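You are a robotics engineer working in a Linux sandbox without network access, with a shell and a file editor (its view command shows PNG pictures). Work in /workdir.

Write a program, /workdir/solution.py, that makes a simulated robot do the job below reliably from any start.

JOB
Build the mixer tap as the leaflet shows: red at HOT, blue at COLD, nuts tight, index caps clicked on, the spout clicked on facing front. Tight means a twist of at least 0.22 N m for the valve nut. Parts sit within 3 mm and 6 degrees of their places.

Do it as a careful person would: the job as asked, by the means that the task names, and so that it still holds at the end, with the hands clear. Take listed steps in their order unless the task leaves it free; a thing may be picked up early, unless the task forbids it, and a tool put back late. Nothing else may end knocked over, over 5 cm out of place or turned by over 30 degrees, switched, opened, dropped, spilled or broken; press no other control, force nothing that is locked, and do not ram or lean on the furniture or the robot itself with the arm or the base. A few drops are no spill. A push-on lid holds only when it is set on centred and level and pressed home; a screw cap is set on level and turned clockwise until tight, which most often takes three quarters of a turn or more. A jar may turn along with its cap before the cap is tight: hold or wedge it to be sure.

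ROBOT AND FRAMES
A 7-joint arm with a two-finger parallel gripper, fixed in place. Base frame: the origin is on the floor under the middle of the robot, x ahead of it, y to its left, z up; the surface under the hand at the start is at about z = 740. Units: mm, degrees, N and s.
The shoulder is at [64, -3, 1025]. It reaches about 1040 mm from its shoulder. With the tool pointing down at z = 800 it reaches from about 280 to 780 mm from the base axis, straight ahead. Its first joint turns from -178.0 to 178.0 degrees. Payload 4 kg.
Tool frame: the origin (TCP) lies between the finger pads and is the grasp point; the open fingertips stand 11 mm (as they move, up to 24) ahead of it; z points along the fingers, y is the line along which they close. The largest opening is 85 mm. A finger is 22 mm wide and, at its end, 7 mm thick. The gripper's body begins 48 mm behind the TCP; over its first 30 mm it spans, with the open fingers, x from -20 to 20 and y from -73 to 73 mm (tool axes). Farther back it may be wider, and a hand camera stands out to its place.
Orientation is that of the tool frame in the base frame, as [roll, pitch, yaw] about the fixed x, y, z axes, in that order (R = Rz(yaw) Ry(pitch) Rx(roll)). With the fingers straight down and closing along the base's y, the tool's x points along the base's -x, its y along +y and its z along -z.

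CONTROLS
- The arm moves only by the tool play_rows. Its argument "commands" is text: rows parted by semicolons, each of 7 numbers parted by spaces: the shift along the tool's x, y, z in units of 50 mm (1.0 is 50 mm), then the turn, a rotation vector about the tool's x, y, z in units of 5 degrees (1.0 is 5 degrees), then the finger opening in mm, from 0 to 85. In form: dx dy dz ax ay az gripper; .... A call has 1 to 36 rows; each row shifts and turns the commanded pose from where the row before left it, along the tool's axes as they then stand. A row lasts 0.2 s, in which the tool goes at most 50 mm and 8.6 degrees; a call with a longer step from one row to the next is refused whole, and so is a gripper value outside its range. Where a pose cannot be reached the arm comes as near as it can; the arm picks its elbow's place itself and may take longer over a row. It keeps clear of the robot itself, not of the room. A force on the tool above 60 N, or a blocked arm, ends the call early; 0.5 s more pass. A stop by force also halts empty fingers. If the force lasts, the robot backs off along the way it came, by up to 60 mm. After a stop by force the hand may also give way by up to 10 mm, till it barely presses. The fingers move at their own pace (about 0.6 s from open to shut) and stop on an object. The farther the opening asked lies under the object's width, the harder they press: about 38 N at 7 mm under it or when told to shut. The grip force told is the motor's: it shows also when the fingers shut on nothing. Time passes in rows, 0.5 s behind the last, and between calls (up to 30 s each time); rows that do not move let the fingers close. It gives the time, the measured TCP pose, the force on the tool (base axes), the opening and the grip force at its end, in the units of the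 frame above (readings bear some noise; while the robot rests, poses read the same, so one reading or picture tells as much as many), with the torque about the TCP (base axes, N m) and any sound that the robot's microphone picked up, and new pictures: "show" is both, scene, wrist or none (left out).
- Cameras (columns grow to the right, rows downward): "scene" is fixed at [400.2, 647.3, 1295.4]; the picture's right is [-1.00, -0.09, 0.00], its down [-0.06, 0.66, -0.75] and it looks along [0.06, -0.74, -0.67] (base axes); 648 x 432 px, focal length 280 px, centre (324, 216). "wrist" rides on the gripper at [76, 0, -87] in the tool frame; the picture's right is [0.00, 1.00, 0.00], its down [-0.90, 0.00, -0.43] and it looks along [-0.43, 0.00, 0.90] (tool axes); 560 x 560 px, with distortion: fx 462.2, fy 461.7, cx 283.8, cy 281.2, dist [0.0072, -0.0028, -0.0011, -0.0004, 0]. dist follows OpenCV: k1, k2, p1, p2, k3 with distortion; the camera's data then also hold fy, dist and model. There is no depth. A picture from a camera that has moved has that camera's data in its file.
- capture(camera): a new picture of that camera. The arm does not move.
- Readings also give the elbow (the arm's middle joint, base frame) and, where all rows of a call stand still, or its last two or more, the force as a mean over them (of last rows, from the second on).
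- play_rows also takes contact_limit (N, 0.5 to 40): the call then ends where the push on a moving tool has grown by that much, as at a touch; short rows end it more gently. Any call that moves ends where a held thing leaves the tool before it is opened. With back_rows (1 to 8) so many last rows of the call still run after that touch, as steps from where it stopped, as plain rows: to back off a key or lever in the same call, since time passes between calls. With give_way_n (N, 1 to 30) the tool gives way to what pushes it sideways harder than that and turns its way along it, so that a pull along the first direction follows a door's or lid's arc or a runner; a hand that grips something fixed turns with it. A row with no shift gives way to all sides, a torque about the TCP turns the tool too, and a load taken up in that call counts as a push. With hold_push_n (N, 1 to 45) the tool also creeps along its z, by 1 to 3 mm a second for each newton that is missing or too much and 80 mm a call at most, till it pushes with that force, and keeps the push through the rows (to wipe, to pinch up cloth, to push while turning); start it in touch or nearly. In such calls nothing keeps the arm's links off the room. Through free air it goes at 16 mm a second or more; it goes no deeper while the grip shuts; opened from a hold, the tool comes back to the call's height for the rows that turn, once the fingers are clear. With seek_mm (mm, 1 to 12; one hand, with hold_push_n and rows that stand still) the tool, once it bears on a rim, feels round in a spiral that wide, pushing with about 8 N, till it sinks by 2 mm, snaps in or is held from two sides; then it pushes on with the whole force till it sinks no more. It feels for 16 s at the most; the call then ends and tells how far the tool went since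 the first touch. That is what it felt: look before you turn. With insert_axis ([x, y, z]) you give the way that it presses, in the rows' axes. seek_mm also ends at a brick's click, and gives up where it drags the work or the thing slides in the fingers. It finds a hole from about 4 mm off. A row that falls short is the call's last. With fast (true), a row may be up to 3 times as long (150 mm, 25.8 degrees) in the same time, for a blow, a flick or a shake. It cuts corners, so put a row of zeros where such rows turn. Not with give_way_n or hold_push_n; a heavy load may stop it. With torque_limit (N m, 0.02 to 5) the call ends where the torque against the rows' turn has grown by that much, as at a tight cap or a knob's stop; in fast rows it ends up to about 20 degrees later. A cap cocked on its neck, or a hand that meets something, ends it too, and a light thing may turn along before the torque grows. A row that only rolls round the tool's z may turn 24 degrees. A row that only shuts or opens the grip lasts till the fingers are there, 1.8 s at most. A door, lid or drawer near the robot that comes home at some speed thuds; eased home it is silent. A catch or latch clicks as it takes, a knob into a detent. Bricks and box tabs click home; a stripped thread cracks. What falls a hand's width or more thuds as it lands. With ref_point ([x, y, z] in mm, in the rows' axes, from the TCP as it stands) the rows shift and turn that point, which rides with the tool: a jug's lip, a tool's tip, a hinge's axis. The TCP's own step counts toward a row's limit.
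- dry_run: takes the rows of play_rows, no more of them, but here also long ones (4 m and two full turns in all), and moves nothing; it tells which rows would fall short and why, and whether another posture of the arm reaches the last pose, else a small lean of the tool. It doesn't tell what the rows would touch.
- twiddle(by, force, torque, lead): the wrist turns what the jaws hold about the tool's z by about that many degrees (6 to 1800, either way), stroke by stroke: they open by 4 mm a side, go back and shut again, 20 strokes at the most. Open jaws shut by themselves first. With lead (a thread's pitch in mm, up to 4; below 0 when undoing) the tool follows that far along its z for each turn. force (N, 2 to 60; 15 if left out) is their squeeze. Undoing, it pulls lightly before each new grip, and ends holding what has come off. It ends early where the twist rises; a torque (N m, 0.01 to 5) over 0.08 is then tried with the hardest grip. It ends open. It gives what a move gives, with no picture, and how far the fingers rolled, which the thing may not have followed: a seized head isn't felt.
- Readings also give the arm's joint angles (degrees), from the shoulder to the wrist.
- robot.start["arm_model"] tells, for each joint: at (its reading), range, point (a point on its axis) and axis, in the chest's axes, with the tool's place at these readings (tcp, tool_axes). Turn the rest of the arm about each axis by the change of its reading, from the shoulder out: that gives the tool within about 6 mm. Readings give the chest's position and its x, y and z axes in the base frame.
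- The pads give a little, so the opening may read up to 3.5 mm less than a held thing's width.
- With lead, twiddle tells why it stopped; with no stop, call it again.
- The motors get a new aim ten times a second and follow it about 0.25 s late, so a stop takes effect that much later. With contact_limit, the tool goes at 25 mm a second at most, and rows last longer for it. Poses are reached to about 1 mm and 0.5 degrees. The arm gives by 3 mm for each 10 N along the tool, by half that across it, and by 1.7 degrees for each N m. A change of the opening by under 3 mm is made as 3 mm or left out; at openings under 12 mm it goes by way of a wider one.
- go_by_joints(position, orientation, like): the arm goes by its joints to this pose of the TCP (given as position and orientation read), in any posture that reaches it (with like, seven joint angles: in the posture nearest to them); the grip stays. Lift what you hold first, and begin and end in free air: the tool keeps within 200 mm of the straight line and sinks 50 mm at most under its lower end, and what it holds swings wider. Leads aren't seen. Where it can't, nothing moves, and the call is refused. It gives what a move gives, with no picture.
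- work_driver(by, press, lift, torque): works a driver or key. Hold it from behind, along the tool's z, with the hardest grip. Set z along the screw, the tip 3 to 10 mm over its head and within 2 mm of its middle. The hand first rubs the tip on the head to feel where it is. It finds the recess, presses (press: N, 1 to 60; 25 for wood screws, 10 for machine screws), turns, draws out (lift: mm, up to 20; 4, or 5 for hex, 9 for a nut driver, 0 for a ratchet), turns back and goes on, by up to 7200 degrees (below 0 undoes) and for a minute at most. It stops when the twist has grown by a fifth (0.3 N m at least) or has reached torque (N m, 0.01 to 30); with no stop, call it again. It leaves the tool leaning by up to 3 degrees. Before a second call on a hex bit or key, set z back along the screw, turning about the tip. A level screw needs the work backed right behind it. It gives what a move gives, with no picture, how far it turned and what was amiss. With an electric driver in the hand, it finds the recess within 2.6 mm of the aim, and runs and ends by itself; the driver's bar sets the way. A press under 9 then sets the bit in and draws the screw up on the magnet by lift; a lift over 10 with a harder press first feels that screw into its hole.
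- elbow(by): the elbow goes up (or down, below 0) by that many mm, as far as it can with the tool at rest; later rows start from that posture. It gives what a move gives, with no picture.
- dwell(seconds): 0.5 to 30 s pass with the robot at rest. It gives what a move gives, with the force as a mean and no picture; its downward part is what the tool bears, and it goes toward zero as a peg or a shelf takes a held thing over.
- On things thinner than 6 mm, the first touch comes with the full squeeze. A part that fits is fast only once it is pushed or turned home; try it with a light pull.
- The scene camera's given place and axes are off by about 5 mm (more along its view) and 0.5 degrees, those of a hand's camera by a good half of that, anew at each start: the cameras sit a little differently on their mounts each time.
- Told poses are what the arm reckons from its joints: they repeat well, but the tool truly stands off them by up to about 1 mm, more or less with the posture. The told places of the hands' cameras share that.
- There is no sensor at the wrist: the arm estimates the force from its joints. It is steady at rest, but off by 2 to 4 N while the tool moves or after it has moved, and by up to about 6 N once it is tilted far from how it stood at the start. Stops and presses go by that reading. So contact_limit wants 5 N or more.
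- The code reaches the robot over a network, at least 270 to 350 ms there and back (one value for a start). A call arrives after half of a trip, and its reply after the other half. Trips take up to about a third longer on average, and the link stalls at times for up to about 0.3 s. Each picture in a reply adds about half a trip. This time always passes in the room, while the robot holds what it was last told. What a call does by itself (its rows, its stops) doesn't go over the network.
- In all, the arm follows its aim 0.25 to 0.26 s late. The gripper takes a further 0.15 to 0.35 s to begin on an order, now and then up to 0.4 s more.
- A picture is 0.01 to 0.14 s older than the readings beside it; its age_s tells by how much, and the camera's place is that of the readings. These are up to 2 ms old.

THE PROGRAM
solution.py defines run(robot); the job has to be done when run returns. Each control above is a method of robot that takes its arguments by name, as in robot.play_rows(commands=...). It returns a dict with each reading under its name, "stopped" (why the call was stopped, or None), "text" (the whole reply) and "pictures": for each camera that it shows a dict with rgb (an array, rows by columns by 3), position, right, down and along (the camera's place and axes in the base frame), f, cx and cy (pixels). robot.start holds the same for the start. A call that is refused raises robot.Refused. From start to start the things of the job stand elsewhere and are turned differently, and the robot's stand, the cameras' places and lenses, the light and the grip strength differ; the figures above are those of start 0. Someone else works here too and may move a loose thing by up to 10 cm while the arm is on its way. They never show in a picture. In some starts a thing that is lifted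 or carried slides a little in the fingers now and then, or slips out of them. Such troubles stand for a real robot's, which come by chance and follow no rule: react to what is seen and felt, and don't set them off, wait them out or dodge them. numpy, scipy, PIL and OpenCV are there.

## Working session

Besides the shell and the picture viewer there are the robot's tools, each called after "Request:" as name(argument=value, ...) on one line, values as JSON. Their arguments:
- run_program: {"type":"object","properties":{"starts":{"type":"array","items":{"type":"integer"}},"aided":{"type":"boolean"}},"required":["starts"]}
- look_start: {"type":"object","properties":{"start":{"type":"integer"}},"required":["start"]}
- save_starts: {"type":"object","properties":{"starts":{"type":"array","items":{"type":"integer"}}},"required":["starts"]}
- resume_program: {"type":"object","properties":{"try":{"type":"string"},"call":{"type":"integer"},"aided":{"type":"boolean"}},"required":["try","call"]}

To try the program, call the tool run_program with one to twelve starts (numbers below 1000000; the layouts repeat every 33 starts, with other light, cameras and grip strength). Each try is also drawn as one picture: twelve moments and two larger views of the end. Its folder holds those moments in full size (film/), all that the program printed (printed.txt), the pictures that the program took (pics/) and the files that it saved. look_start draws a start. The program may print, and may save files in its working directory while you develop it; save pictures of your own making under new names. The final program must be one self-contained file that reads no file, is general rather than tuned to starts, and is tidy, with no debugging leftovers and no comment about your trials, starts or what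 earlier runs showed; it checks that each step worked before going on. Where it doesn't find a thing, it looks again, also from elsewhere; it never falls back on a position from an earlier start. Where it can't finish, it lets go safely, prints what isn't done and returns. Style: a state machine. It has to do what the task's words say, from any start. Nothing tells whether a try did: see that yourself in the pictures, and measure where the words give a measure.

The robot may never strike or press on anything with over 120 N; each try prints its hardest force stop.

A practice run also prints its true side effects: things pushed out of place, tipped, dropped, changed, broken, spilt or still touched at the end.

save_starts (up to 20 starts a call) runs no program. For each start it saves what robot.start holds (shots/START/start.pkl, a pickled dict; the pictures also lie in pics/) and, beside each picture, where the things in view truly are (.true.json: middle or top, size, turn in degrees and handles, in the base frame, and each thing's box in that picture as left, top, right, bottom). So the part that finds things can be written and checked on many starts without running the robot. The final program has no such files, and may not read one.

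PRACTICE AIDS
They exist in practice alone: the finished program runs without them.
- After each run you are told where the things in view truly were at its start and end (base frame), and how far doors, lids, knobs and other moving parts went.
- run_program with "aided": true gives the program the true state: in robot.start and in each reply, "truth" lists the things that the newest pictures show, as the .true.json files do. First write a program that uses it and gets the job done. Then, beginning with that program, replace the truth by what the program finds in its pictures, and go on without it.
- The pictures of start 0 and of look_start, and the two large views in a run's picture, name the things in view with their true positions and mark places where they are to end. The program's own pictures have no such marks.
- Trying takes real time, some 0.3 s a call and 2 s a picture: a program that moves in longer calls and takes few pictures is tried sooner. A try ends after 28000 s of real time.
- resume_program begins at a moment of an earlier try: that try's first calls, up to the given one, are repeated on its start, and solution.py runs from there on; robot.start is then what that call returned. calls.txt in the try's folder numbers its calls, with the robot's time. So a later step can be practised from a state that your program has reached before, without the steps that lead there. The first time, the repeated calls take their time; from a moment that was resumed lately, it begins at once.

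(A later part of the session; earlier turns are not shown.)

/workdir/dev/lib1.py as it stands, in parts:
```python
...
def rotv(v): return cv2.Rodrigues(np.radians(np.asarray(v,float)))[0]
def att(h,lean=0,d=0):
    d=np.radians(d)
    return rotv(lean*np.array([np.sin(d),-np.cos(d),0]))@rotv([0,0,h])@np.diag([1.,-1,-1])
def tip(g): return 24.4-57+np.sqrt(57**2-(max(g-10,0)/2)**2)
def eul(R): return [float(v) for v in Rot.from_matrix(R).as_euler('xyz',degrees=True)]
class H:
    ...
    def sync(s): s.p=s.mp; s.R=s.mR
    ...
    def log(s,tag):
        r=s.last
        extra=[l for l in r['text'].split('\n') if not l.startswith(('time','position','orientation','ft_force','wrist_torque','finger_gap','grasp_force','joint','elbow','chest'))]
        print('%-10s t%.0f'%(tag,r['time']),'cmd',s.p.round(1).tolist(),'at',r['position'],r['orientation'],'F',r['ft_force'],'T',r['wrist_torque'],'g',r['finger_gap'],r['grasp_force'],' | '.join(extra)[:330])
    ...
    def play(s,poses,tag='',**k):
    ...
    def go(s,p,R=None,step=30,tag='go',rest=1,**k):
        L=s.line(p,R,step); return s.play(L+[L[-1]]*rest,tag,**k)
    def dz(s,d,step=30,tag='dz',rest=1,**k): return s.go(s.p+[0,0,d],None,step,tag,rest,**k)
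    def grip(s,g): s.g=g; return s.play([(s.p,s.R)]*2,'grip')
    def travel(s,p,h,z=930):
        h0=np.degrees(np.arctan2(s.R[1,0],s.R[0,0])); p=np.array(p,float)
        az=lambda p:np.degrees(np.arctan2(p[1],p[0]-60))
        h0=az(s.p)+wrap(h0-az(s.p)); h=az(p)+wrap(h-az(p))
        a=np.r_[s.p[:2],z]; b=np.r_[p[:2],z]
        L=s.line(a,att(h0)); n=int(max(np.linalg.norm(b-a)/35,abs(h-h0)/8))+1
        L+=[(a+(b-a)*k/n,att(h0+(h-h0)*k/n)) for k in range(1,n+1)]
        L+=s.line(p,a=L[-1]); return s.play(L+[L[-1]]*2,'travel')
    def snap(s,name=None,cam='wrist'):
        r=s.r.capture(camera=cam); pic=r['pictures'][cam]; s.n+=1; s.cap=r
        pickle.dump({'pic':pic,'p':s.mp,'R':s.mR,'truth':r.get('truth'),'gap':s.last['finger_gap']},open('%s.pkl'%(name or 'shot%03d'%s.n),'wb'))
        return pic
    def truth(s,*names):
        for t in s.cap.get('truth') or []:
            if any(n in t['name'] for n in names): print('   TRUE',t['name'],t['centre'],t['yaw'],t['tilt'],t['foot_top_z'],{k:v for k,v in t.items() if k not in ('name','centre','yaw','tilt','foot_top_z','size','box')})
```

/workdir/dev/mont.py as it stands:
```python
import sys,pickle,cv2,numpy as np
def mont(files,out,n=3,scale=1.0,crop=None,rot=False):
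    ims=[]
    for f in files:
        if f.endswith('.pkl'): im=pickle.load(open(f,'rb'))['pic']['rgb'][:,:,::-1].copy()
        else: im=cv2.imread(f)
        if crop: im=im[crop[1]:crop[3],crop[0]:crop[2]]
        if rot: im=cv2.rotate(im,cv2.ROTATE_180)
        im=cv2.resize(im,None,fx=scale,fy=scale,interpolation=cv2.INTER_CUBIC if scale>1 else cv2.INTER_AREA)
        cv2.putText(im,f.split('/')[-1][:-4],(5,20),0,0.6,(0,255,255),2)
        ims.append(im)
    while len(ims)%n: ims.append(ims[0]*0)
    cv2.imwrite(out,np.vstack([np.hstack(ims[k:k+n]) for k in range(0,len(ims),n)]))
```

Request:
run_program(starts=[0], aided=true)

```text
start 0: the program ran to its end; ended at 76 s after 39 calls; force stops 0; side effects: tap nut hot is still touched; picture: runs/008_start0/film.png
truly, at the start (base frame, mm): red valve middle [458.0, 119.0, 771.0], turned -128.0 degrees; valve shroud middle [424.0, 226.0, 753.0], turned 11.0 degrees; cross handle middle [429.0, 372.0, 750.0], turned 91.0 degrees; blue valve middle [471.0, -58.0, 771.0], turned -66.0 degrees; valve shroud middle [702.0, -152.0, 753.0], turned 119.0 degrees; cross handle middle [531.0, -302.0, 750.0], turned -68.0 degrees; bearing ring middle [502.0, 372.0, 744.0], turned 25.0 degrees; spout collar middle [677.0, -292.0, 747.0], turned 158.0 degrees; valve nut middle [706.0, 217.0, 748.0], turned -81.0 degrees; red index cap middle [592.0, 324.0, 747.0], turned 133.0 degrees; valve nut middle [625.0, -183.0, 748.0], turned -113.0 degrees; blue index cap middle [534.0, -125.0, 747.0], turned -47.0 degrees; swan neck spout middle [725.0, 4.0, 838.0], turned -180.0 degrees
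truly, at the end (base frame, mm): red valve middle [600.0, 160.0, 825.0], turned -128.0 degrees; valve shroud middle [424.0, 226.0, 753.0], turned 11.0 degrees; cross handle middle [429.0, 372.0, 750.0], turned 91.0 degrees; blue valve middle [472.0, -58.0, 771.0], turned -59.0 degrees; cross handle middle [531.0, -302.0, 750.0], turned -68.0 degrees; bearing ring middle [502.0, 372.0, 744.0], turned 25.0 degrees; spout collar middle [677.0, -292.0, 747.0], turned 158.0 degrees; valve nut middle [600.0, 160.0, 816.0], turned -80.0 degrees; red index cap middle [592.0, 324.0, 747.0], turned 133.0 degrees; valve nut middle [625.0, -183.0, 748.0], turned -113.0 degrees; blue index cap middle [534.0, -125.0, 747.0], turned -47.0 degrees; swan neck spout middle [725.0, 4.0, 838.0], turned -180.0 degrees; leaflet middle [880.0, 187.0, 873.0], turned -93.0 degrees
0, -20.0, 894.0] at [600.1, -19.8, 893.7] [-180.0, 0.1, -90.0] F [2.3, -0.2, -0.2] T [0.1, 0.29, 0.08] g 0.0 30.9 mean force: [1.57, -0.38, 0.1]
   TRUE blue valve [472.0, -58.0, 771.0] -59.0 0 [740.0, 802.0] {}
dz         t42 cmd [600.0, -20.0, 874.0] at [599.9, -19.8, 873.0] [-180.0, 0.1, -90.0] F [-0.8, -1.7, 0.1] T [0.29, -0.11, 0.02] g 0.0 30.0 
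insert     t47 cmd [600.0, -20.0, 836.5] at [600.0, -20.0, 836.5] [179.9, 0.1, -90.0] F [0.5, -0.3, 1.3] T [-0.08, 0.12, 0.14] g 0.0 30.6 stopped in row 23: the force on the tool changed by as much as was asked; the commanded pose now lies on the row's line, as far along as the tool got
   TRUE blue valve [472.0, -58.0, 771.0] -59.0 0 [740.0, 802.0] {}
grip       t50 cmd [600.0, -20.0, 836.5] at [600.5, -20.0, 837.6] [-180.0, 0.0, -90.0] F [0.4, 2.4, 1.8] T [-0.44, -0.07, 0.12] g 24.8 0.0 mean force: [0.34, 1.36, 1.45]
dz         t51 cmd [600.0, -20.0, 886.5] at [600.0, -20.1, 886.7] [-180.0, 0.1, -90.0] F [0.0, -0.8, -1.5] T [0.08, -0.02, -0.03] g 24.8 0.2 
   TRUE blue valve [472.0, -58.0, 771.0] -59.0 0 [740.0, 802.0] {}
travel     t58 cmd [706.0, 217.0, 820.0] at [705.8, 217.9, 819.8] [-180.0, 0.0, 89.9] F [1.0, -1.4, -1.3] T [-0.11, 0.24, 0.0] g 59.8 0.0 mean force: [0.94, -1.11, -1.4]
go         t60 cmd [706.0, 217.0, 764.3] at [705.7, 217.9, 764.2] [-180.0, 0.0, 89.9] F [-1.0, 1.0, 2.2] T [-0.11, -0.06, 0.08] g 59.8 0.1 
grip       t62 cmd [706.0, 217.0, 764.3] at [705.6, 217.8, 764.2] [-180.0, 0.0, 89.9] F [-0.6, 0.7, 2.1] T [-0.1, 0.03, 0.07] g 40.2 37.6 mean force: [-0.65, 0.79, 2.14]
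dz         t64 cmd [706.0, 217.0, 794.3] at [705.6, 217.6, 794.8] [-180.0, 0.0, 89.9] F [-0.5, -0.8, -0.8] T [0.02, 0.03, -0.02] g 40.2 37.7 
travel     t68 cmd [600.0, 160.0, 889.0] at [599.5, 160.7, 888.6] [-180.0, 0.0, 89.9] F [0.4, 0.1, 0.0] T [0.11, 0.1, 0.05] g 40.2 37.7 mean force: [0.66, 0.08, -0.42]
   TRUE valve nut [600.0, 160.0, 872.0] -81.0 0 [864.0, 880.0] {}
   TRUE valve nut [625.0, -183.0, 748.0] -113.0 0 [740.0, 756.0] {}
insert     t75 cmd [600.0, 160.0, 832.6] at [599.9, 160.9, 832.6] [-180.0, 0.0, 89.9] F [0.0, -2.2, 0.4] T [0.31, 0.15, 0.02] g 40.2 37.2 stopped in row 33: the force on the tool changed by as much as was asked; the commanded pose now lies on the row's line, as far along as the tool got
   TRUE red valve [600.0, 160.0, 825.0] -128.0 0 [794.0, 856.0] {}
   TRUE valve nut [600.0, 160.0, 816.0] -80.0 0 [808.0, 824.0] {}
   TRUE valve nut [625.0, -183.0, 748.0] -113.0 0 [740.0, 756.0] {}
```

```bash
cd /workdir; cat runs/008*/printed.txt | cut -c1-200 | head -32; tail -3 runs/008*/calls.txt; cd dev; python3 -c "
from mont import *
d='../runs/008_start0/'
mont([d+n+'.pkl' for n in 'red_pre red_held red_hover red_in red_done nut_held nut_hover nut_in'.split()],'../view/a.png',4,0.9,(80,80,480,480))"
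```

```text
travel     t6 cmd [458.0, 119.0, 850.0] at [458.0, 118.9, 849.6] [-179.9, 0.1, 90.1] F [0.4, 0.0, -0.4] T [-0.02, 0.13, -0.01] g 30.4 0.1 mean force: [0.67, -0.64, -1.34]
go         t8 cmd [458.0, 119.0, 796.0] at [457.9, 119.1, 795.9] [-179.9, 0.1, 90.1] F [0.2, -0.9, -0.3] T [0.02, 0.11, 0.13] g 30.4 0.1 
grip       t9 cmd [458.0, 119.0, 796.0] at [458.0, 119.2, 796.1] [-179.9, 0.1, 90.1] F [-0.1, -0.6, -0.2] T [-0.02, 0.08, 0.12] g 10.1 37.9 mean force: [0.03, -0.69, -0.26]
dz         t11 cmd [458.0, 119.0, 826.0] at [457.8, 119.0, 826.5] [-179.9, 0.1, 90.1] F [0.9, -0.9, -0.1] T [0.09, 0.09, -0.05] g 10.1 38.1 
   TRUE red valve [458.0, 119.0, 801.0] -128.0 0 [770.0, 832.0] {}
travel     t14 cmd [600.0, 160.0, 894.0] at [599.7, 160.2, 893.9] [-179.9, 0.1, 90.1] F [0.2, -0.9, -0.3] T [0.11, 0.03, -0.06] g 10.1 37.6 mean force: [0.24, -0.81, -0.57]
   TRUE red valve [600.0, 160.0, 869.0] -128.0 0 [838.0, 900.0] {}
dz         t16 cmd [600.0, 160.0, 874.0] at [599.5, 160.0, 874.4] [-179.9, 0.1, 90.0] F [-0.4, -0.1, -0.9] T [-0.22, 0.06, -0.01] g 10.1 38.4 
insert     t20 cmd [600.0, 160.0, 850.1] at [599.9, 160.1, 850.1] [-179.9, 0.1, 90.1] F [2.0, -1.1, 0.6] T [0.0, 0.4, 0.03] g 10.1 37.6 stopped in row 16: the force on the tool changed by as much as w
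   TRUE red valve [600.0, 160.0, 825.0] -128.0 0 [794.0, 856.0] {}
grip       t22 cmd [600.0, 160.0, 850.1] at [600.1, 160.1, 850.0] [-179.9, 0.1, 90.0] F [2.3, -1.1, 0.3] T [0.01, 0.41, 0.03] g 24.8 0.0 mean force: [2.22, -1.08, 0.38]
dz         t24 cmd [600.0, 160.0, 900.1] at [600.1, 159.7, 899.9] [-179.9, 0.1, 90.0] F [-0.5, -1.1, 0.0] T [0.13, 0.08, -0.02] g 24.8 0.0 
   TRUE red valve [600.0, 160.0, 825.0] -128.0 0 [794.0, 856.0] {}
travel     t31 cmd [471.0, -58.0, 850.0] at [470.8, -57.7, 849.9] [179.8, 0.0, -90.0] F [1.0, -0.6, 0.3] T [0.0, 0.21, -0.08] g 29.7 0.0 mean force: [1.44, -0.59, -0.25]
go         t33 cmd [471.0, -58.0, 796.0] at [471.1, -58.0, 795.6] [179.8, 0.0, -90.0] F [0.2, -0.9, 0.8] T [0.07, -0.1, 0.0] g 29.7 0.1 
grip       t35 cmd [471.0, -58.0, 796.0] at [471.1, -57.9, 795.8] [179.8, 0.0, -90.0] F [-0.1, -0.9, 0.3] T [0.06, -0.12, 0.0] g 10.1 38.0 mean force: [-0.06, -0.89, 0.54]
dz         t37 cmd [471.3, -57.9, 826.1] at [471.3, -57.9, 826.1] [179.8, 0.0, -90.0] F [-0.3, 0.2, -0.7] T [-0.02, -0.11, -0.08] g 0.0 30.8 stopped in row 4: the held thing left the tool; the command
   TRUE blue valve [472.0, -58.0, 771.0] -59.0 0 [740.0, 802.0] {}
travel     t40 cmd [600.0, -20.0, 894.0] at [600.1, -19.8, 893.7] [-180.0, 0.1, -90.0] F [2.3, -0.2, -0.2] T [0.1, 0.29, 0.08] g 0.0 30.9 mean force: [1.57, -0.38, 0.1]
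   TRUE blue valve [472.0, -58.0, 771.0] -59.0 0 [740.0, 802.0] {}
dz         t42 cmd [600.0, -20.0, 874.0] at [599.9, -19.8, 873.0] [-180.0, 0.1, -90.0] F [-0.8, -1.7, 0.1] T [0.29, -0.11, 0.02] g 0.0 30.0 
insert     t47 cmd [600.0, -20.0, 836.5] at [600.0, -20.0, 836.5] [179.9, 0.1, -90.0] F [0.5, -0.3, 1.3] T [-0.08, 0.12, 0.14] g 0.0 30.6 stopped in row 23: the force on the tool changed by as much as
   TRUE blue valve [472.0, -58.0, 771.0] -59.0 0 [740.0, 802.0] {}
grip       t50 cmd [600.0, -20.0, 836.5] at [600.5, -20.0, 837.6] [-180.0, 0.0, -90.0] F [0.4, 2.4, 1.8] T [-0.44, -0.07, 0.12] g 24.8 0.0 mean force: [0.34, 1.36, 1.45]
dz         t51 cmd [600.0, -20.0, 886.5] at [600.0, -20.1, 886.7] [-180.0, 0.1, -90.0] F [0.0, -0.8, -1.5] T [0.08, -0.02, -0.03] g 24.8 0.2 
   TRUE blue valve [472.0, -58.0, 771.0] -59.0 0 [740.0, 802.0] {}
travel     t58 cmd [706.0, 217.0, 820.0] at [705.8, 217.9, 819.8] [-180.0, 0.0, 89.9] F [1.0, -1.4, -1.3] T [-0.11, 0.24, 0.0] g 59.8 0.0 mean force: [0.94, -1.11, -1.4]
go         t60 cmd [706.0, 217.0, 764.3] at [705.7, 217.9, 764.2] [-180.0, 0.0, 89.9] F [-1.0, 1.0, 2.2] T [-0.11, -0.06, 0.08] g 59.8 0.1 
grip       t62 cmd [706.0, 217.0, 764.3] at [705.6, 217.8, 764.2] [-180.0, 0.0, 89.9] F [-0.6, 0.7, 2.1] T [-0.1, 0.03, 0.07] g 40.2 37.6 mean force: [-0.65, 0.79, 2.14]
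dz         t64 cmd [706.0, 217.0, 794.3] at [705.6, 217.6, 794.8] [-180.0, 0.0, 89.9] F [-0.5, -0.8, -0.8] T [0.02, 0.03, -0.02] g 40.2 37.7 
travel     t68 cmd [600.0, 160.0, 889.0] at [599.5, 160.7, 888.6] [-180.0, 0.0, 89.9] F [0.4, 0.1, 0.0] T [0.11, 0.1, 0.05] g 40.2 37.7 mean force: [0.66, 0.08, -0.42]
   TRUE valve nut [600.0, 160.0, 872.0] -81.0 0 [864.0, 880.0] {}
37 67.9 s capture
38 75.4 s play_rows
39 75.8 s capture
```

```bash
cd /workdir; cat dev/lib1.py > solution.py; cat >> solution.py <<'E'
def run(robot):
    a=H(robot,0) if 'position' in robot.start else None
    if a is None:
        robot.start=robot.dwell(seconds=.5); a=H(robot,0)
    a.log('start')
    for i in range(12):
        a.last=robot.twiddle(by=90,force=20,torque=0.3,lead=2); a.sync(); a.log('tw'); print('   ',a.last['joint angles'][6])
        a.snap(); a.truth('nut')
        if i==0: print(a.last['text'])
E
```

```text
(no output)
```

Request:
resume_program(try="runs/008_start0", call=39, aided=true)

```text
start 0: the program ran to its end; ended at 274 s after 24 calls; force stops 0; side effects: none; picture: runs/009_start0/film.png
truly, at the start (base frame, mm): red valve middle [458.0, 119.0, 771.0], turned -128.0 degrees; valve shroud middle [424.0, 226.0, 753.0], turned 11.0 degrees; cross handle middle [429.0, 372.0, 750.0], turned 91.0 degrees; blue valve middle [471.0, -58.0, 771.0], turned -66.0 degrees; valve shroud middle [702.0, -152.0, 753.0], turned 119.0 degrees; cross handle middle [531.0, -302.0, 750.0], turned -68.0 degrees; bearing ring middle [502.0, 372.0, 744.0], turned 25.0 degrees; spout collar middle [677.0, -292.0, 747.0], turned 158.0 degrees; valve nut middle [706.0, 217.0, 748.0], turned -81.0 degrees; red index cap middle [592.0, 324.0,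 747.0], turned 133.0 degrees; valve nut middle [625.0, -183.0, 748.0], turned -113.0 degrees; blue index cap middle [534.0, -125.0, 747.0], turned -47.0 degrees; swan neck spout middle [725.0, 4.0, 838.0], turned -180.0 degrees
truly, at the end (base frame, mm): red valve middle [600.0, 160.0, 825.0], turned -128.0 degrees; valve shroud middle [424.0, 226.0, 753.0], turned 11.0 degrees; cross handle middle [429.0, 372.0, 750.0], turned 91.0 degrees; blue valve middle [472.0, -58.0, 771.0], turned -59.0 degrees; cross handle middle [531.0, -302.0, 750.0], turned -68.0 degrees; bearing ring middle [502.0, 372.0, 744.0], turned 25.0 degrees; valve nut middle [600.0, 160.0, 811.0], turned -74.0 degrees; red index cap middle [592.0, 324.0, 747.0], turned 133.0 degrees; blue index cap middle [534.0, -125.0, 747.0], turned -47.0 degrees; swan neck spout middle [725.0, 4.0, 838.0], turned -180.0 degrees; leaflet middle [880.0, 187.0, 873.0], turned -93.0 degrees
.0, 756.0] {}
tw         t160 cmd [600.1, 160.0, 831.3] at [600.1, 160.0, 831.3] [179.9, 0.5, -149.8] F [-0.4, 0.0, -0.1] T [-0.15, 0.03, -0.1] g 59.8 0.0 mean force: [-0.33, -0.04, -0.17] | fingers rolled: 90.0 | strokes: 2
    -141.9
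   TRUE valve nut [600.0, 160.0, 814.0] 104.0 0 [806.0, 822.0] {}
   TRUE valve nut [625.0, -183.0, 748.0] -113.0 0 [740.0, 756.0] {}
tw         t175 cmd [600.1, 160.7, 830.9] at [600.1, 160.7, 830.9] [-180.0, 0.4, 180.0] F [-1.1, -0.2, -0.1] T [-0.15, 0.05, -0.02] g 59.8 0.0 mean force: [-0.79, -0.1, -0.12] | fingers rolled: 90.0 | strokes: 2
    -168.8
   TRUE valve nut [600.0, 160.0, 813.0] 14.0 0 [805.0, 821.0] {}
   TRUE valve nut [625.0, -183.0, 748.0] -113.0 0 [740.0, 756.0] {}
tw         t197 cmd [600.0, 160.2, 831.1] at [600.0, 160.2, 831.1] [-179.9, 0.7, -149.7] F [0.0, -0.9, -1.1] T [0.08, -0.04, 0.13] g 59.8 0.0 mean force: [0.07, -0.95, -1.01] | fingers rolled: 90.0 | strokes: 2
    -142.3
   TRUE valve nut [600.0, 160.0, 813.0] -75.0 0 [805.0, 821.0] {}
   TRUE valve nut [625.0, -183.0, 748.0] -113.0 0 [740.0, 756.0] {}
tw         t213 cmd [599.7, 160.2, 830.5] at [599.7, 160.2, 830.5] [-179.8, 0.7, -179.5] F [1.6, 1.0, -1.1] T [-0.13, 0.25, 0.06] g 59.8 0.0 mean force: [1.58, 0.87, -1.15] | fingers rolled: 90.0 | strokes: 2
    -168.7
   TRUE valve nut [600.0, 160.0, 813.0] -165.0 0 [805.0, 821.0] {}
   TRUE valve nut [625.0, -183.0, 748.0] -113.0 0 [740.0, 756.0] {}
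tw         t236 cmd [599.9, 160.4, 830.6] at [599.9, 160.4, 830.6] [-179.2, 0.1, -149.7] F [1.4, -0.4, -0.6] T [0.02, 0.24, 0.05] g 59.8 0.0 mean force: [1.31, -0.44, -0.63] | fingers rolled: 90.0 | strokes: 2
    -143.4
   TRUE valve nut [600.0, 160.0, 812.0] 105.0 0 [804.0, 820.0] {}
   TRUE valve nut [625.0, -183.0, 748.0] -113.0 0 [740.0, 756.0] {}
tw         t250 cmd [600.5, 160.4, 830.5] at [600.5, 160.4, 830.5] [-179.2, 0.7, -179.2] F [0.5, -0.4, 0.6] T [-0.04, 0.06, -0.19] g 59.8 0.0 mean force: [0.51, -0.5, 0.5] | fingers rolled: 90.0 | strokes: 2
    -169.1
   TRUE valve nut [600.0, 160.0, 812.0] 16.0 0 [804.0, 820.0] {}
   TRUE valve nut [625.0, -183.0, 748.0] -113.0 0 [740.0, 756.0] {}
tw         t273 cmd [599.8, 160.4, 829.8] at [599.8, 160.4, 829.8] [-178.8, 0.0, -149.1] F [0.4, -2.2, -0.1] T [0.23, 0.06, -0.04] g 59.8 0.0 mean force: [0.49, -2.32, -0.12] | fingers rolled: 90.0 | strokes: 2
    -143.4
   TRUE valve nut [600.0, 160.0, 811.0] -74.0 0 [803.0, 819.0] {}
   TRUE valve nut [625.0, -183.0, 748.0] -113.0 0 [740.0, 756.0] {}
```

```bash
cd /workdir; cat runs/009*/printed.txt | grep -v -e '625.0, -183' | sed 's/cmd \[[^]]*\] //' | cut -c1-420 | head -36
```

```text
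start      t76 at [599.7, 160.8, 832.5] [-180.0, 0.0, 89.9] F [-0.1, -2.2, 0.5] T [0.32, 0.16, 0.02] g 40.2 37.1 taken
tw         t84 at [600.3, 160.0, 832.0] [179.9, -0.2, 0.2] F [-0.3, -1.1, -1.0] T [0.01, 0.06, -0.11] g 60.9 0.1 mean force: [-0.19, -0.92, -1.0] | fingers rolled: 90.0 | strokes: 2
    -6.7
   TRUE valve nut [600.0, 160.0, 816.0] -169.0 0 [808.0, 824.0] {}
time: 83.6
position: [600.3, 160.0, 832.0]
orientation: [179.9, -0.2, 0.2]
ft_force: [-0.3, -1.1, -1.0]
mean force: [-0.19, -0.92, -1.0]
wrist_torque: [0.01, 0.06, -0.11]
finger_gap: 60.9
grasp_force: 0.1
joint angles: [24.8, 46.3, 15.4, 78.5, -13.1, 56.8, -6.7]
elbow: [340.0, 123.1, 1313.9]
chest position: [0.1, -0.2, 1024.9]
chest axes: [[1.0, 0.0, 0.0], [0.0, 1.0, 0.0], [0.0, 0.0, 1.0]]
fingers rolled: 90.0
strokes: 2
tw         t92 at [600.0, 159.4, 831.8] [179.9, 0.0, -89.9] F [1.2, -1.4, 0.7] T [0.2, 0.28, 0.0] g 60.5 0.0 mean force: [1.16, -1.53, 0.57] | fingers rolled: 90.0 | strokes: 2
    -86.5
   TRUE valve nut [600.0, 160.0, 815.0] 101.0 0 [807.0, 823.0] {}
tw         t100 at [599.0, 160.1, 831.5] [179.8, 0.0, -179.8] F [-1.0, -1.9, -1.4] T [0.32, -0.1, -0.12] g 60.5 0.0 mean force: [-0.85, -1.96, -1.28] | fingers rolled: 90.0 | strokes: 2
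    -167.1
   TRUE valve nut [600.0, 160.0, 815.0] 11.0 0 [807.0, 823.0] {}
tw         t123 at [599.9, 159.7, 831.4] [179.5, 0.2, -149.7] F [0.4, -0.8, -0.9] T [0.22, 0.14, -0.03] g 60.5 0.1 mean force: [0.37, -0.92, -0.88] | fingers rolled: 90.0 | strokes: 2
    -140.9
   TRUE valve nut [600.0, 160.0, 814.0] -78.0 0 [806.0, 822.0] {}
tw         t137 at [600.2, 159.8, 831.2] [179.5, 0.1, -179.6] F [1.2, -0.3, -0.5] T [-0.03, 0.16, -0.04] g 60.5 0.0 mean force: [1.19, -0.34, -0.52] | fingers rolled: 90.0 | strokes: 2
    -167.5
   TRUE valve nut [600.0, 160.0, 814.0] -167.0 0 [806.0, 822.0] {}
tw         t160 at [600.1, 160.0, 831.3] [179.9, 0.5, -149.8] F [-0.4, 0.0, -0.1] T [-0.15, 0.03, -0.1] g 59.8 0.0 mean force: [-0.33, -0.04, -0.17] | fingers rolled: 90.0 | strokes: 2
    -141.9
   TRUE valve nut [600.0, 160.0, 814.0] 104.0 0 [806.0, 822.0] {}
tw         t175 at [600.1, 160.7, 830.9] [-180.0, 0.4, 180.0] F [-1.1, -0.2, -0.1] T [-0.15, 0.05, -0.02] g 59.8 0.0 mean force: [-0.79, -0.1, -0.12] | fingers rolled: 90.0 | strokes: 2
    -168.8
   TRUE valve nut [600.0, 160.0, 813.0] 14.0 0 [805.0, 821.0] {}
```

```bash
cd /workdir; cat dev/lib1.py > solution.py; cat >> solution.py <<'E'
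def run(robot):
    a=H(robot,0)
    def head(): return np.degrees(np.arctan2(a.R[1,0],a.R[0,0]))
    def turn(by,st,tag,pitch=1.5,**k):
        n=int(np.ceil(abs(by)/st)); p,R=a.p.copy(),a.R.copy()
        a.play([(p+[0,0,pitch*by*i/n/360],rotv([0,0,by*i/n])@R) for i in range(1,n+1)],tag,**k); print('      q',a.last['joint angles'])
    a.go([600,160,831.5],att(90))
    for i in range(8):
        a.grip(0)
        turn(-180,15,'turn',torque_limit=0.3)
        st=a.last['stopped']; a.snap(); a.truth('nut')
        if st: print(st); break
        a.grip(52); turn(180,20,'back',0)
    a.sync()
    for i in range(14):
        turn(-3,3,'more',0); 
        if i%3==2: a.snap(); a.truth('nut')
    for i in range(4):
        turn(-10,3,'more',0); a.snap(); a.truth('nut')
E
```

```text
(no output)
```

Request:
resume_program(try="runs/008_start0", call=39, aided=true)

```text
start 0: the program ran to its end; ended at 174 s after 60 calls; force stops 0; side effects: tap nut hot is still touched; picture: runs/010_start0/film.png
truly, at the start (base frame, mm): red valve middle [458.0, 119.0, 771.0], turned -128.0 degrees; valve shroud middle [424.0, 226.0, 753.0], turned 11.0 degrees; cross handle middle [429.0, 372.0, 750.0], turned 91.0 degrees; blue valve middle [471.0, -58.0, 771.0], turned -66.0 degrees; valve shroud middle [702.0, -152.0, 753.0], turned 119.0 degrees; cross handle middle [531.0, -302.0, 750.0], turned -68.0 degrees; bearing ring middle [502.0, 372.0, 744.0], turned 25.0 degrees; spout collar middle [677.0, -292.0, 747.0], turned 158.0 degrees; valve nut middle [706.0, 217.0, 748.0], turned -81.0 degrees; red index cap middle [592.0, 324.0, 747.0], turned 133.0 degrees; valve nut middle [625.0, -183.0, 748.0], turned -113.0 degrees; blue index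 cap middle [534.0, -125.0, 747.0], turned -47.0 degrees; swan neck spout middle [725.0, 4.0, 838.0], turned -180.0 degrees
truly, at the end (base frame, mm): red valve middle [600.0, 160.0, 825.0], turned -128.0 degrees; valve shroud middle [424.0, 226.0, 753.0], turned 11.0 degrees; cross handle middle [429.0, 372.0, 750.0], turned 91.0 degrees; blue valve middle [472.0, -58.0, 771.0], turned -59.0 degrees; cross handle middle [531.0, -302.0, 750.0], turned -68.0 degrees; bearing ring middle [502.0, 372.0, 744.0], turned 25.0 degrees; spout collar middle [677.0, -292.0, 747.0], turned 158.0 degrees; valve nut middle [600.0, 160.0, 811.0], turned -111.0 degrees; red index cap middle [592.0, 324.0, 747.0], turned 133.0 degrees; valve nut middle [625.0, -183.0, 748.0], turned -113.0 degrees; blue index cap middle [534.0, -125.0, 747.0], turned -47.0 degrees; swan neck spout middle [725.0, 4.0, 838.0], turned -180.0 degrees; leaflet middle [880.0, 187.0, 873.0], turned -93.0 degrees
19.0] {}
   TRUE valve nut [625.0, -183.0, 748.0] -113.0 0 [740.0, 756.0] {}
more       t160 cmd [599.4, 159.5, 824.0] at [599.6, 160.0, 823.2] [-179.8, -0.3, 35.4] F [1.4, 0.7, -0.6] T [-0.23, -0.06, -0.02] g 40.9 38.0 
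      q [-0.3, 50.9, -31.6, 78.1, 28.2, 58.6, -1.0]
more       t162 cmd [599.4, 159.5, 824.0] at [599.6, 159.9, 822.9] [-179.7, -0.3, 31.9] F [0.8, -2.3, -1.4] T [0.53, 0.23, -0.04] g 40.2 37.1 
      q [0.1, 50.8, -30.8, 78.0, 27.3, 58.4, -3.9]
more       t163 cmd [599.4, 159.5, 824.0] at [599.6, 159.9, 822.7] [-179.8, 0.0, 29.0] F [-1.0, -1.2, -3.3] T [0.12, -0.06, 0.11] g 39.9 37.6 
      q [0.7, 50.7, -29.9, 77.8, 26.7, 58.5, -6.4]
   TRUE valve nut [600.0, 160.0, 811.0] -109.0 0 [803.0, 819.0] {}
   TRUE valve nut [625.0, -183.0, 748.0] -113.0 0 [740.0, 756.0] {}
more       t165 cmd [599.4, 159.5, 824.0] at [599.7, 160.0, 822.6] [-179.9, 0.0, 27.0] F [0.7, -0.2, -6.2] T [-0.02, -0.02, 0.72] g 39.5 37.6 
      q [1.0, 50.5, -29.3, 77.8, 26.2, 58.3, -8.1]
more       t166 cmd [599.4, 159.5, 824.0] at [599.1, 159.9, 822.6] [179.9, -0.3, 24.1] F [-1.0, -1.3, -2.6] T [-0.16, 0.15, 0.9] g 39.9 37.9 
      q [1.4, 50.1, -28.4, 78.4, 25.8, 57.6, -10.8]
more       t167 cmd [599.4, 159.5, 824.0] at [601.4, 160.3, 822.6] [-179.7, -0.6, 13.8] F [3.0, 0.6, -4.6] T [0.33, 0.14, 0.54] g 40.9 37.8 
      q [2.5, 49.6, -25.9, 78.2, 23.1, 56.8, -19.2]
   TRUE valve nut [600.0, 160.0, 811.0] -109.0 0 [803.0, 819.0] {}
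   TRUE valve nut [625.0, -183.0, 748.0] -113.0 0 [740.0, 756.0] {}
more       t169 cmd [599.4, 159.5, 824.0] at [598.6, 160.0, 822.8] [180.0, -0.2, 3.2] F [-4.4, -1.2, -2.2] T [-0.1, -0.21, 0.33] g 40.2 37.3 
      q [3.5, 49.2, -24.3, 78.4, 22.0, 56.8, -29.1]
   TRUE valve nut [600.0, 160.0, 811.0] -109.0 0 [803.0, 819.0] {}
   TRUE valve nut [625.0, -183.0, 748.0] -113.0 0 [740.0, 756.0] {}
more       t171 cmd [599.4, 159.5, 824.0] at [601.0, 159.8, 822.8] [-179.7, -0.6, -5.3] F [2.0, -1.6, -3.6] T [0.09, 0.05, 0.86] g 39.5 37.0 
      q [4.5, 48.7, -22.1, 78.5, 19.9, 55.8, -36.0]
   TRUE valve nut [600.0, 160.0, 811.0] -110.0 0 [803.0, 819.0] {}
   TRUE valve nut [625.0, -183.0, 748.0] -113.0 0 [740.0, 756.0] {}
more       t173 cmd [599.4, 159.5, 824.0] at [598.7, 160.5, 822.6] [179.9, -0.1, -15.9] F [-0.8, 1.0, -3.1] T [-0.39, 0.28, 0.57] g 40.9 37.9 
      q [6.2, 48.4, -19.1, 78.2, 17.3, 56.2, -44.9]
   TRUE valve nut [600.0, 160.0, 811.0] -111.0 0 [803.0, 819.0] {}
   TRUE valve nut [625.0, -183.0, 748.0] -113.0 0 [740.0, 756.0] {}
```

```bash
cd /workdir; cat runs/010*/printed.txt | grep -v -e '625.0, -183' -e ^grip -e ^back| sed 's/cmd \[[^]]*\] //' | cut -c1-260 | awk '!/^      q/ || NR<12' | head -60
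```

```text
go         t77 at [599.7, 160.9, 832.4] [180.0, 0.0, 89.9] F [-0.5, -0.1, 2.6] T [0.31, 0.17, 0.0] g 40.2 36.8 
turn       t82 at [599.9, 159.8, 831.5] [-179.9, 0.1, -90.0] F [-1.6, 0.9, 1.5] T [0.08, -0.03, -0.15] g 39.5 35.6 
      q [45.9, 58.0, 61.1, 79.7, -51.5, 72.0, -70.9]
   TRUE valve nut [600.0, 160.0, 815.0] 104.0 0 [807.0, 823.0] {}
      q [-11.8, 62.3, -62.8, 76.7, 55.3, 73.1, 37.4]
turn       t92 at [599.9, 160.5, 829.4] [-179.9, 0.2, -89.7] F [-2.1, -1.0, 0.9] T [0.55, 0.05, 0.06] g 39.5 38.1 
      q [36.7, 50.3, 38.8, 79.4, -33.4, 61.8, -82.0]
   TRUE valve nut [600.0, 160.0, 814.0] -75.0 0 [806.0, 822.0] {}
      q [-9.8, 59.1, -55.6, 76.9, 49.1, 69.1, 40.9]
turn       t103 at [599.8, 160.7, 828.3] [-179.9, 0.2, -90.0] F [-2.1, 0.4, 0.4] T [0.3, 0.16, 0.07] g 39.5 37.8 
      q [38.8, 51.6, 43.1, 79.6, -37.1, 63.1, -79.8]
   TRUE valve nut [600.0, 160.0, 814.0] 105.0 0 [806.0, 822.0] {}
turn       t113 at [599.9, 160.8, 827.3] [-179.8, 0.4, -89.6] F [-3.9, -0.9, -0.1] T [0.35, -0.4, -0.02] g 39.5 37.3 
   TRUE valve nut [600.0, 160.0, 813.0] -75.0 0 [805.0, 821.0] {}
turn       t126 at [599.9, 160.6, 825.6] [-179.9, 0.3, -89.9] F [-5.0, -0.3, 0.1] T [0.37, -0.34, -0.12] g 39.5 37.2 
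   TRUE valve nut [600.0, 160.0, 812.0] 105.0 0 [804.0, 820.0] {}
turn       t139 at [599.9, 160.4, 824.6] [-179.9, 0.2, -89.9] F [-3.3, 2.2, 3.5] T [0.13, -0.09, -0.03] g 39.5 37.6 
   TRUE valve nut [600.0, 160.0, 811.0] -75.0 0 [803.0, 819.0] {}
turn       t148 at [599.4, 159.5, 824.0] [-179.9, -0.1, 63.4] F [-2.5, -0.6, -0.8] T [-0.14, -0.48, -0.61] g 39.5 37.9 stopped in row 4: the torque grew by the amount asked; the commanded pose is now the measured one
   TRUE valve nut [600.0, 160.0, 811.0] -102.0 0 [803.0, 819.0] {}
stopped in row 4: the torque grew by the amount asked; the commanded pose is now the measured one
more       t149 at [599.5, 159.7, 824.0] [180.0, -0.1, 63.1] F [0.0, -1.0, 1.7] T [-0.01, 0.1, 0.68] g 39.5 38.2 
more       t150 at [599.5, 159.8, 823.9] [-179.9, -0.1, 60.3] F [-0.6, -0.6, 0.9] T [-0.21, -0.27, 0.59] g 39.5 37.4 
more       t151 at [599.5, 159.9, 823.9] [-180.0, -0.2, 57.5] F [0.2, -1.5, -0.3] T [0.23, 0.31, 0.86] g 39.5 37.7 
   TRUE valve nut [600.0, 160.0, 811.0] -106.0 0 [803.0, 819.0] {}
more       t153 at [599.7, 160.2, 823.8] [180.0, -0.2, 54.4] F [1.9, -0.7, 1.0] T [0.17, 0.29, 0.69] g 39.9 37.8 
more       t154 at [599.4, 159.7, 823.7] [-180.0, -0.3, 51.0] F [1.5, 0.7, -1.0] T [-0.2, 0.39, 0.67] g 40.2 37.7 
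more       t155 at [599.5, 159.9, 823.7] [-179.9, -0.3, 47.7] F [0.7, 0.4, -0.5] T [-0.05, 0.3, 0.48] g 40.9 37.6 
   TRUE valve nut [600.0, 160.0, 811.0] -108.0 0 [803.0, 819.0] {}
more       t156 at [599.5, 160.0, 823.6] [-179.9, -0.3, 44.6] F [1.0, 0.2, 1.3] T [-0.02, 0.16, 0.46] g 40.9 37.5 
more       t157 at [599.6, 160.0, 823.5] [-179.9, -0.3, 41.8] F [1.4, -0.7, -0.3] T [0.08, 0.19, 0.36] g 40.9 37.8 
more       t158 at [599.6, 160.0, 823.4] [-179.9, -0.4, 38.6] F [0.6, -0.2, 0.3] T [-0.11, 0.11, 0.23] g 40.9 37.8 
   TRUE valve nut [600.0, 160.0, 811.0] -109.0 0 [803.0, 819.0] {}
more       t160 at [599.6, 160.0, 823.2] [-179.8, -0.3, 35.4] F [1.4, 0.7, -0.6] T [-0.23, -0.06, -0.02] g 40.9 38.0 
more       t162 at [599.6, 159.9, 822.9] [-179.7, -0.3, 31.9] F [0.8, -2.3, -1.4] T [0.53, 0.23, -0.04] g 40.2 37.1 
more       t163 at [599.6, 159.9, 822.7] [-179.8, 0.0, 29.0] F [-1.0, -1.2, -3.3] T [0.12, -0.06, 0.11] g 39.9 37.6 
   TRUE valve nut [600.0, 160.0, 811.0] -109.0 0 [803.0, 819.0] {}
more       t165 at [599.7, 160.0, 822.6] [-179.9, 0.0, 27.0] F [0.7, -0.2, -6.2] T [-0.02, -0.02, 0.72] g 39.5 37.6 
more       t166 at [599.1, 159.9, 822.6] [179.9, -0.3, 24.1] F [-1.0, -1.3, -2.6] T [-0.16, 0.15, 0.9] g 39.9 37.9 
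more       t167 at [601.4, 160.3, 822.6] [-179.7, -0.6, 13.8] F [3.0, 0.6, -4.6] T [0.33, 0.14, 0.54] g 40.9 37.8 
   TRUE valve nut [600.0, 160.0, 811.0] -109.0 0 [803.0, 819.0] {}
more       t169 at [598.6, 160.0, 822.8] [180.0, -0.2, 3.2] F [-4.4, -1.2, -2.2] T [-0.1, -0.21, 0.33] g 40.2 37.3 
   TRUE valve nut [600.0, 160.0, 811.0] -109.0 0 [803.0, 819.0] {}
more       t171 at [601.0, 159.8, 822.8] [-179.7, -0.6, -5.3] F [2.0, -1.6, -3.6] T [0.09, 0.05, 0.86] g 39.5 37.0 
   TRUE valve nut [600.0, 160.0, 811.0] -110.0 0 [803.0, 819.0] {}
more       t173 at [598.7, 160.5, 822.6] [179.9, -0.1, -15.9] F [-0.8, 1.0, -3.1] T [-0.39, 0.28, 0.57] g 40.9 37.9 
   TRUE valve nut [600.0, 160.0, 811.0] -111.0 0 [803.0, 819.0] {}
```

```bash
cd /workdir; cat runs/010*/printed.txt | grep -v -e 'TRUE' -e '^      q' | sed 's/ T \[[^]]*\]//' | cut -c1-170 | head -19
```

```text
go         t77 cmd [600.0, 160.0, 831.5] at [599.7, 160.9, 832.4] [180.0, 0.0, 89.9] F [-0.5, -0.1, 2.6] g 40.2 36.8 
grip       t78 cmd [600.0, 160.0, 831.5] at [599.7, 160.9, 832.4] [180.0, 0.0, 89.9] F [-0.4, 0.2, 2.7] g 40.2 37.2 mean force: [-0.46, 0.16, 2.74]
turn       t82 cmd [600.0, 160.0, 830.8] at [599.9, 159.8, 831.5] [-179.9, 0.1, -90.0] F [-1.6, 0.9, 1.5] g 39.5 35.6 
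grip       t84 cmd [600.0, 160.0, 830.8] at [600.0, 159.2, 829.8] [-179.9, 0.1, -89.9] F [0.1, 0.7, -0.2] g 52.1 0.1 mean force: [-0.5, 0.56, 0.56]
back       t87 cmd [600.0, 160.0, 830.8] at [600.6, 159.8, 830.6] [179.9, -0.1, 90.3] F [0.5, -0.7, -0.2] g 52.1 0.1 
grip       t88 cmd [600.0, 160.0, 830.8] at [599.9, 159.6, 830.1] [-179.9, 0.0, 90.1] F [0.8, -0.3, 0.2] g 39.5 37.4 mean force: [0.3, -0.45, 0.05]
turn       t92 cmd [600.0, 160.0, 830.0] at [599.9, 160.5, 829.4] [-179.9, 0.2, -89.7] F [-2.1, -1.0, 0.9] g 39.5 38.1 
grip       t94 cmd [600.0, 160.0, 830.0] at [600.0, 159.8, 828.9] [-179.9, 0.1, -89.7] F [0.1, -1.2, 0.2] g 52.1 0.2 mean force: [-0.19, -0.61, 0.59]
back       t97 cmd [600.0, 160.0, 830.0] at [599.7, 159.2, 828.8] [-179.9, -0.1, 90.3] F [-0.5, -1.3, -0.9] g 52.1 0.0 
grip       t99 cmd [600.0, 160.0, 830.0] at [599.9, 159.6, 829.0] [-179.8, -0.1, 90.1] F [0.0, -0.5, 0.7] g 39.5 37.3 mean force: [-0.05, -0.51, 0.67]
turn       t103 cmd [600.0, 160.0, 829.2] at [599.8, 160.7, 828.3] [-179.9, 0.2, -90.0] F [-2.1, 0.4, 0.4] g 39.5 37.8 
grip       t105 cmd [600.0, 160.0, 829.2] at [599.9, 159.5, 827.3] [-179.8, 0.2, -90.0] F [0.5, -0.6, -1.2] g 52.1 0.0 mean force: [-0.22, -0.38, -0.69]
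back       t108 cmd [600.0, 160.0, 829.2] at [600.7, 159.3, 828.2] [179.8, 0.2, 90.3] F [1.8, -0.1, 0.6] g 52.1 0.1 
grip       t110 cmd [600.0, 160.0, 829.2] at [599.9, 159.3, 828.1] [-180.0, 0.2, 90.0] F [-1.6, 0.3, 1.2] g 39.5 38.1 mean force: [-0.32, 0.2, 1.15]
turn       t113 cmd [600.0, 160.0, 828.5] at [599.9, 160.8, 827.3] [-179.8, 0.4, -89.6] F [-3.9, -0.9, -0.1] g 39.5 37.3 
grip       t115 cmd [600.0, 160.0, 828.5] at [599.9, 159.5, 826.2] [-179.9, 0.2, -90.0] F [0.4, 0.5, 0.1] g 52.1 0.0 mean force: [-0.43, 0.2, 0.24]
back       t118 cmd [600.0, 160.0, 828.5] at [600.5, 159.6, 827.3] [179.8, 0.0, 90.2] F [1.2, -1.5, -1.0] g 52.1 0.1 
grip       t120 cmd [600.0, 160.0, 828.5] at [599.7, 159.4, 826.4] [179.9, 0.0, 90.2] F [-0.2, -0.2, 1.0] g 39.5 38.2 mean force: [1.28, -0.67, -0.3]
turn       t126 cmd [600.0, 160.0, 827.8] at [599.9, 160.6, 825.6] [-179.9, 0.3, -89.9] F [-5.0, -0.3, 0.1] g 39.5 37.2 
```

```bash
cd /workdir; tail -1 runs/010*/calls.txt; cat dev/lib1.py > solution.py; cat >> solution.py <<'E'
def run(robot):
    a=H(robot,0); a.grip(60); a.dz(80)
    p=np.array([500,150,930.]);R=att(90)
    a.last=robot.go_by_joints(position=p.tolist(),orientation=eul(R),like=[14,17,0,105,0,58,76]); a.p,a.R=p,R
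    def part(nm,xy,w,op,tz,t,top,h0=90,h1=90,lim=10,carry=920,depth=70):
        a.g=op; a.travel([*xy,820],h0,carry); a.snap(nm+'_pre')
        off=tz+tip(w)
        a.go([*xy,740+off],step=15); a.grip(0); a.dz(30,10); a.snap(nm+'_held'); a.truth(nm)
        a.travel([*t,top+off+8],h1,carry); a.snap(nm+'_hover'); a.truth(nm)
        a.dz(-depth,2,'insert',0,contact_limit=lim); a.snap(nm+'_in'); a.truth(nm)
    def leave(nm,op):
        a.grip(op); a.dz(40); a.snap(nm+'_done'); a.truth(nm)
    part('shroud',(424,226),50,70,8,(600,160),856); leave('shroud',62)
    part('handle',(429,372),32,50,5,(600,160),856,91+45,135); leave('handle',44)
    part('cap',(592,324),19,40,2,(600,160),856,depth=30)
    for i in range(6): a.dz(-1.5,2,'push'); a.snap(); a.truth('red index')
    leave('cap',30)
    part('ring',(502,372),35,55,1.5,(600,70),852); leave('ring',45)
    part('collar',(677,-292),44,64,2,(600,70),852,h0=-90,h1=-90); leave('collar',54)
E
```

```text
99 173.6 s capture
```

Request:
resume_program(try="runs/010_start0", call=99, aided=true)

```text
start 0: the program ran to its end; ended at 321 s after 80 calls; force stops 0; side effects: none; picture: runs/011_start0/film.png
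truly, at the start (base frame, mm): red valve middle [458.0, 119.0, 771.0], turned -128.0 degrees; valve shroud middle [424.0, 226.0, 753.0], turned 11.0 degrees; cross handle middle [429.0, 372.0, 750.0], turned 91.0 degrees; blue valve middle [471.0, -58.0, 771.0], turned -66.0 degrees; valve shroud middle [702.0, -152.0, 753.0], turned 119.0 degrees; cross handle middle [531.0, -302.0, 750.0], turned -68.0 degrees; bearing ring middle [502.0, 372.0, 744.0], turned 25.0 degrees; spout collar middle [677.0, -292.0, 747.0], turned 158.0 degrees; valve nut middle [706.0, 217.0, 748.0], turned -81.0 degrees; red index cap middle [592.0, 324.0, 747.0], turned 133.0 degrees; valve nut middle [625.0, -183.0, 748.0], turned -113.0 degrees; blue index cap middle [534.0, -125.0, 747.0], turned -47.0 degrees; swan neck spout middle [725.0, 4.0, 838.0], turned -180.0 degrees
truly, at the end (base frame, mm): valve shroud middle [600.0, 161.0, 813.0], turned 12.0 degrees; cross handle middle [600.0, 160.0, 836.0], turned 90.0 degrees; blue valve middle [472.0, -58.0, 771.0], turned -59.0 degrees; valve shroud middle [702.0, -152.0, 753.0], turned 119.0 degrees; cross handle middle [531.0, -302.0, 750.0], turned -68.0 degrees; bearing ring middle [600.0, 70.0, 812.0], turned 24.0 degrees; spout collar middle [600.0, 70.0, 815.0], turned 159.0 degrees; red index cap middle [600.0, 160.0, 855.0], turned 133.0 degrees; blue index cap middle [534.0, -125.0, 747.0], turned -47.0 degrees; swan neck spout middle [725.0, 4.0, 838.0], turned -180.0 degrees; leaflet middle [880.0, 187.0, 873.0], turned -93.0 degrees
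e: [-0.34, -0.78, 1.36]
   TRUE bearing ring [600.0, 70.0, 865.0] 24.0 0 [860.0, 869.0] {}
insert     t288 cmd [600.0, 70.0, 833.5] at [599.7, 69.8, 833.5] [-179.9, 0.0, 90.0] F [1.4, -0.6, 1.6] T [0.02, 0.12, 0.04] g 34.6 37.9 stopped in row 31: the force on the tool changed by as much as was asked; the commanded pose now lies on the row's line, as far along as the tool got
   TRUE bearing ring [600.0, 70.0, 813.0] 24.0 0 [808.0, 817.0] {}
grip       t290 cmd [600.0, 70.0, 833.5] at [599.7, 69.8, 833.5] [-179.9, 0.0, 89.9] F [1.5, -0.5, 1.5] T [-0.01, 0.12, 0.03] g 44.8 0.0 mean force: [1.51, -0.57, 1.4]
dz         t291 cmd [600.0, 70.0, 873.5] at [599.6, 70.0, 873.1] [-179.9, 0.0, 89.9] F [0.6, -0.2, -0.3] T [-0.03, 0.09, -0.22] g 44.8 0.0 
   TRUE bearing ring [600.0, 70.0, 812.0] 24.0 0 [808.0, 817.0] {}
travel     t298 cmd [677.0, -292.0, 820.0] at [676.9, -291.2, 819.3] [179.8, 0.1, -89.9] F [0.7, -0.2, -1.8] T [-0.02, 0.16, 0.16] g 64.8 0.1 mean force: [0.46, -0.35, -1.14]
go         t301 cmd [677.0, -292.0, 763.8] at [676.7, -291.7, 763.4] [179.8, 0.2, -89.9] F [0.9, -1.1, 0.8] T [0.09, 0.2, -0.05] g 64.8 0.1 
grip       t303 cmd [677.0, -292.0, 763.8] at [676.8, -291.6, 763.5] [179.8, 0.1, -89.9] F [1.0, -0.9, 0.9] T [0.09, 0.2, -0.02] g 43.8 37.7 mean force: [0.96, -0.95, 0.91]
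dz         t304 cmd [677.0, -292.0, 793.8] at [676.8, -291.9, 793.1] [179.8, 0.1, -89.9] F [-1.8, -0.6, -1.8] T [-0.01, -0.28, 0.05] g 43.8 37.9 
   TRUE spout collar [677.0, -292.0, 776.0] 159.0 0 [769.0, 784.0] {}
travel     t310 cmd [600.0, 70.0, 883.8] at [600.3, 70.1, 883.5] [-180.0, 0.0, -89.9] F [-0.4, 0.4, -0.6] T [-0.09, -0.13, 0.0] g 43.8 37.8 mean force: [-0.19, 0.24, -1.08]
   TRUE spout collar [601.0, 70.0, 867.0] 159.0 0 [860.0, 874.0] {}
insert     t317 cmd [600.0, 70.0, 831.6] at [600.3, 69.9, 831.6] [-180.0, 0.0, -89.9] F [-1.8, 0.0, 0.5] T [-0.21, -0.15, 0.07] g 43.8 38.0 stopped in row 30: the force on the tool changed by as much as was asked; the commanded pose now lies on the row's line, as far along as the tool got
   TRUE spout collar [601.0, 70.0, 815.0] 159.0 0 [808.0, 822.0] {}
grip       t319 cmd [600.0, 70.0, 831.6] at [600.3, 70.0, 831.6] [-180.0, 0.0, -89.9] F [-1.6, 0.2, 0.2] T [-0.2, -0.18, 0.06] g 54.9 0.0 mean force: [-1.6, 0.24, 0.13]
dz         t320 cmd [600.0, 70.0, 871.6] at [599.9, 69.9, 872.1] [-180.0, 0.0, -89.9] F [0.0, 1.0, -2.3] T [-0.19, 0.04, 0.06] g 54.9 0.1 
   TRUE spout collar [600.0, 70.0, 815.0] 159.0 0 [808.0, 822.0] {}
```

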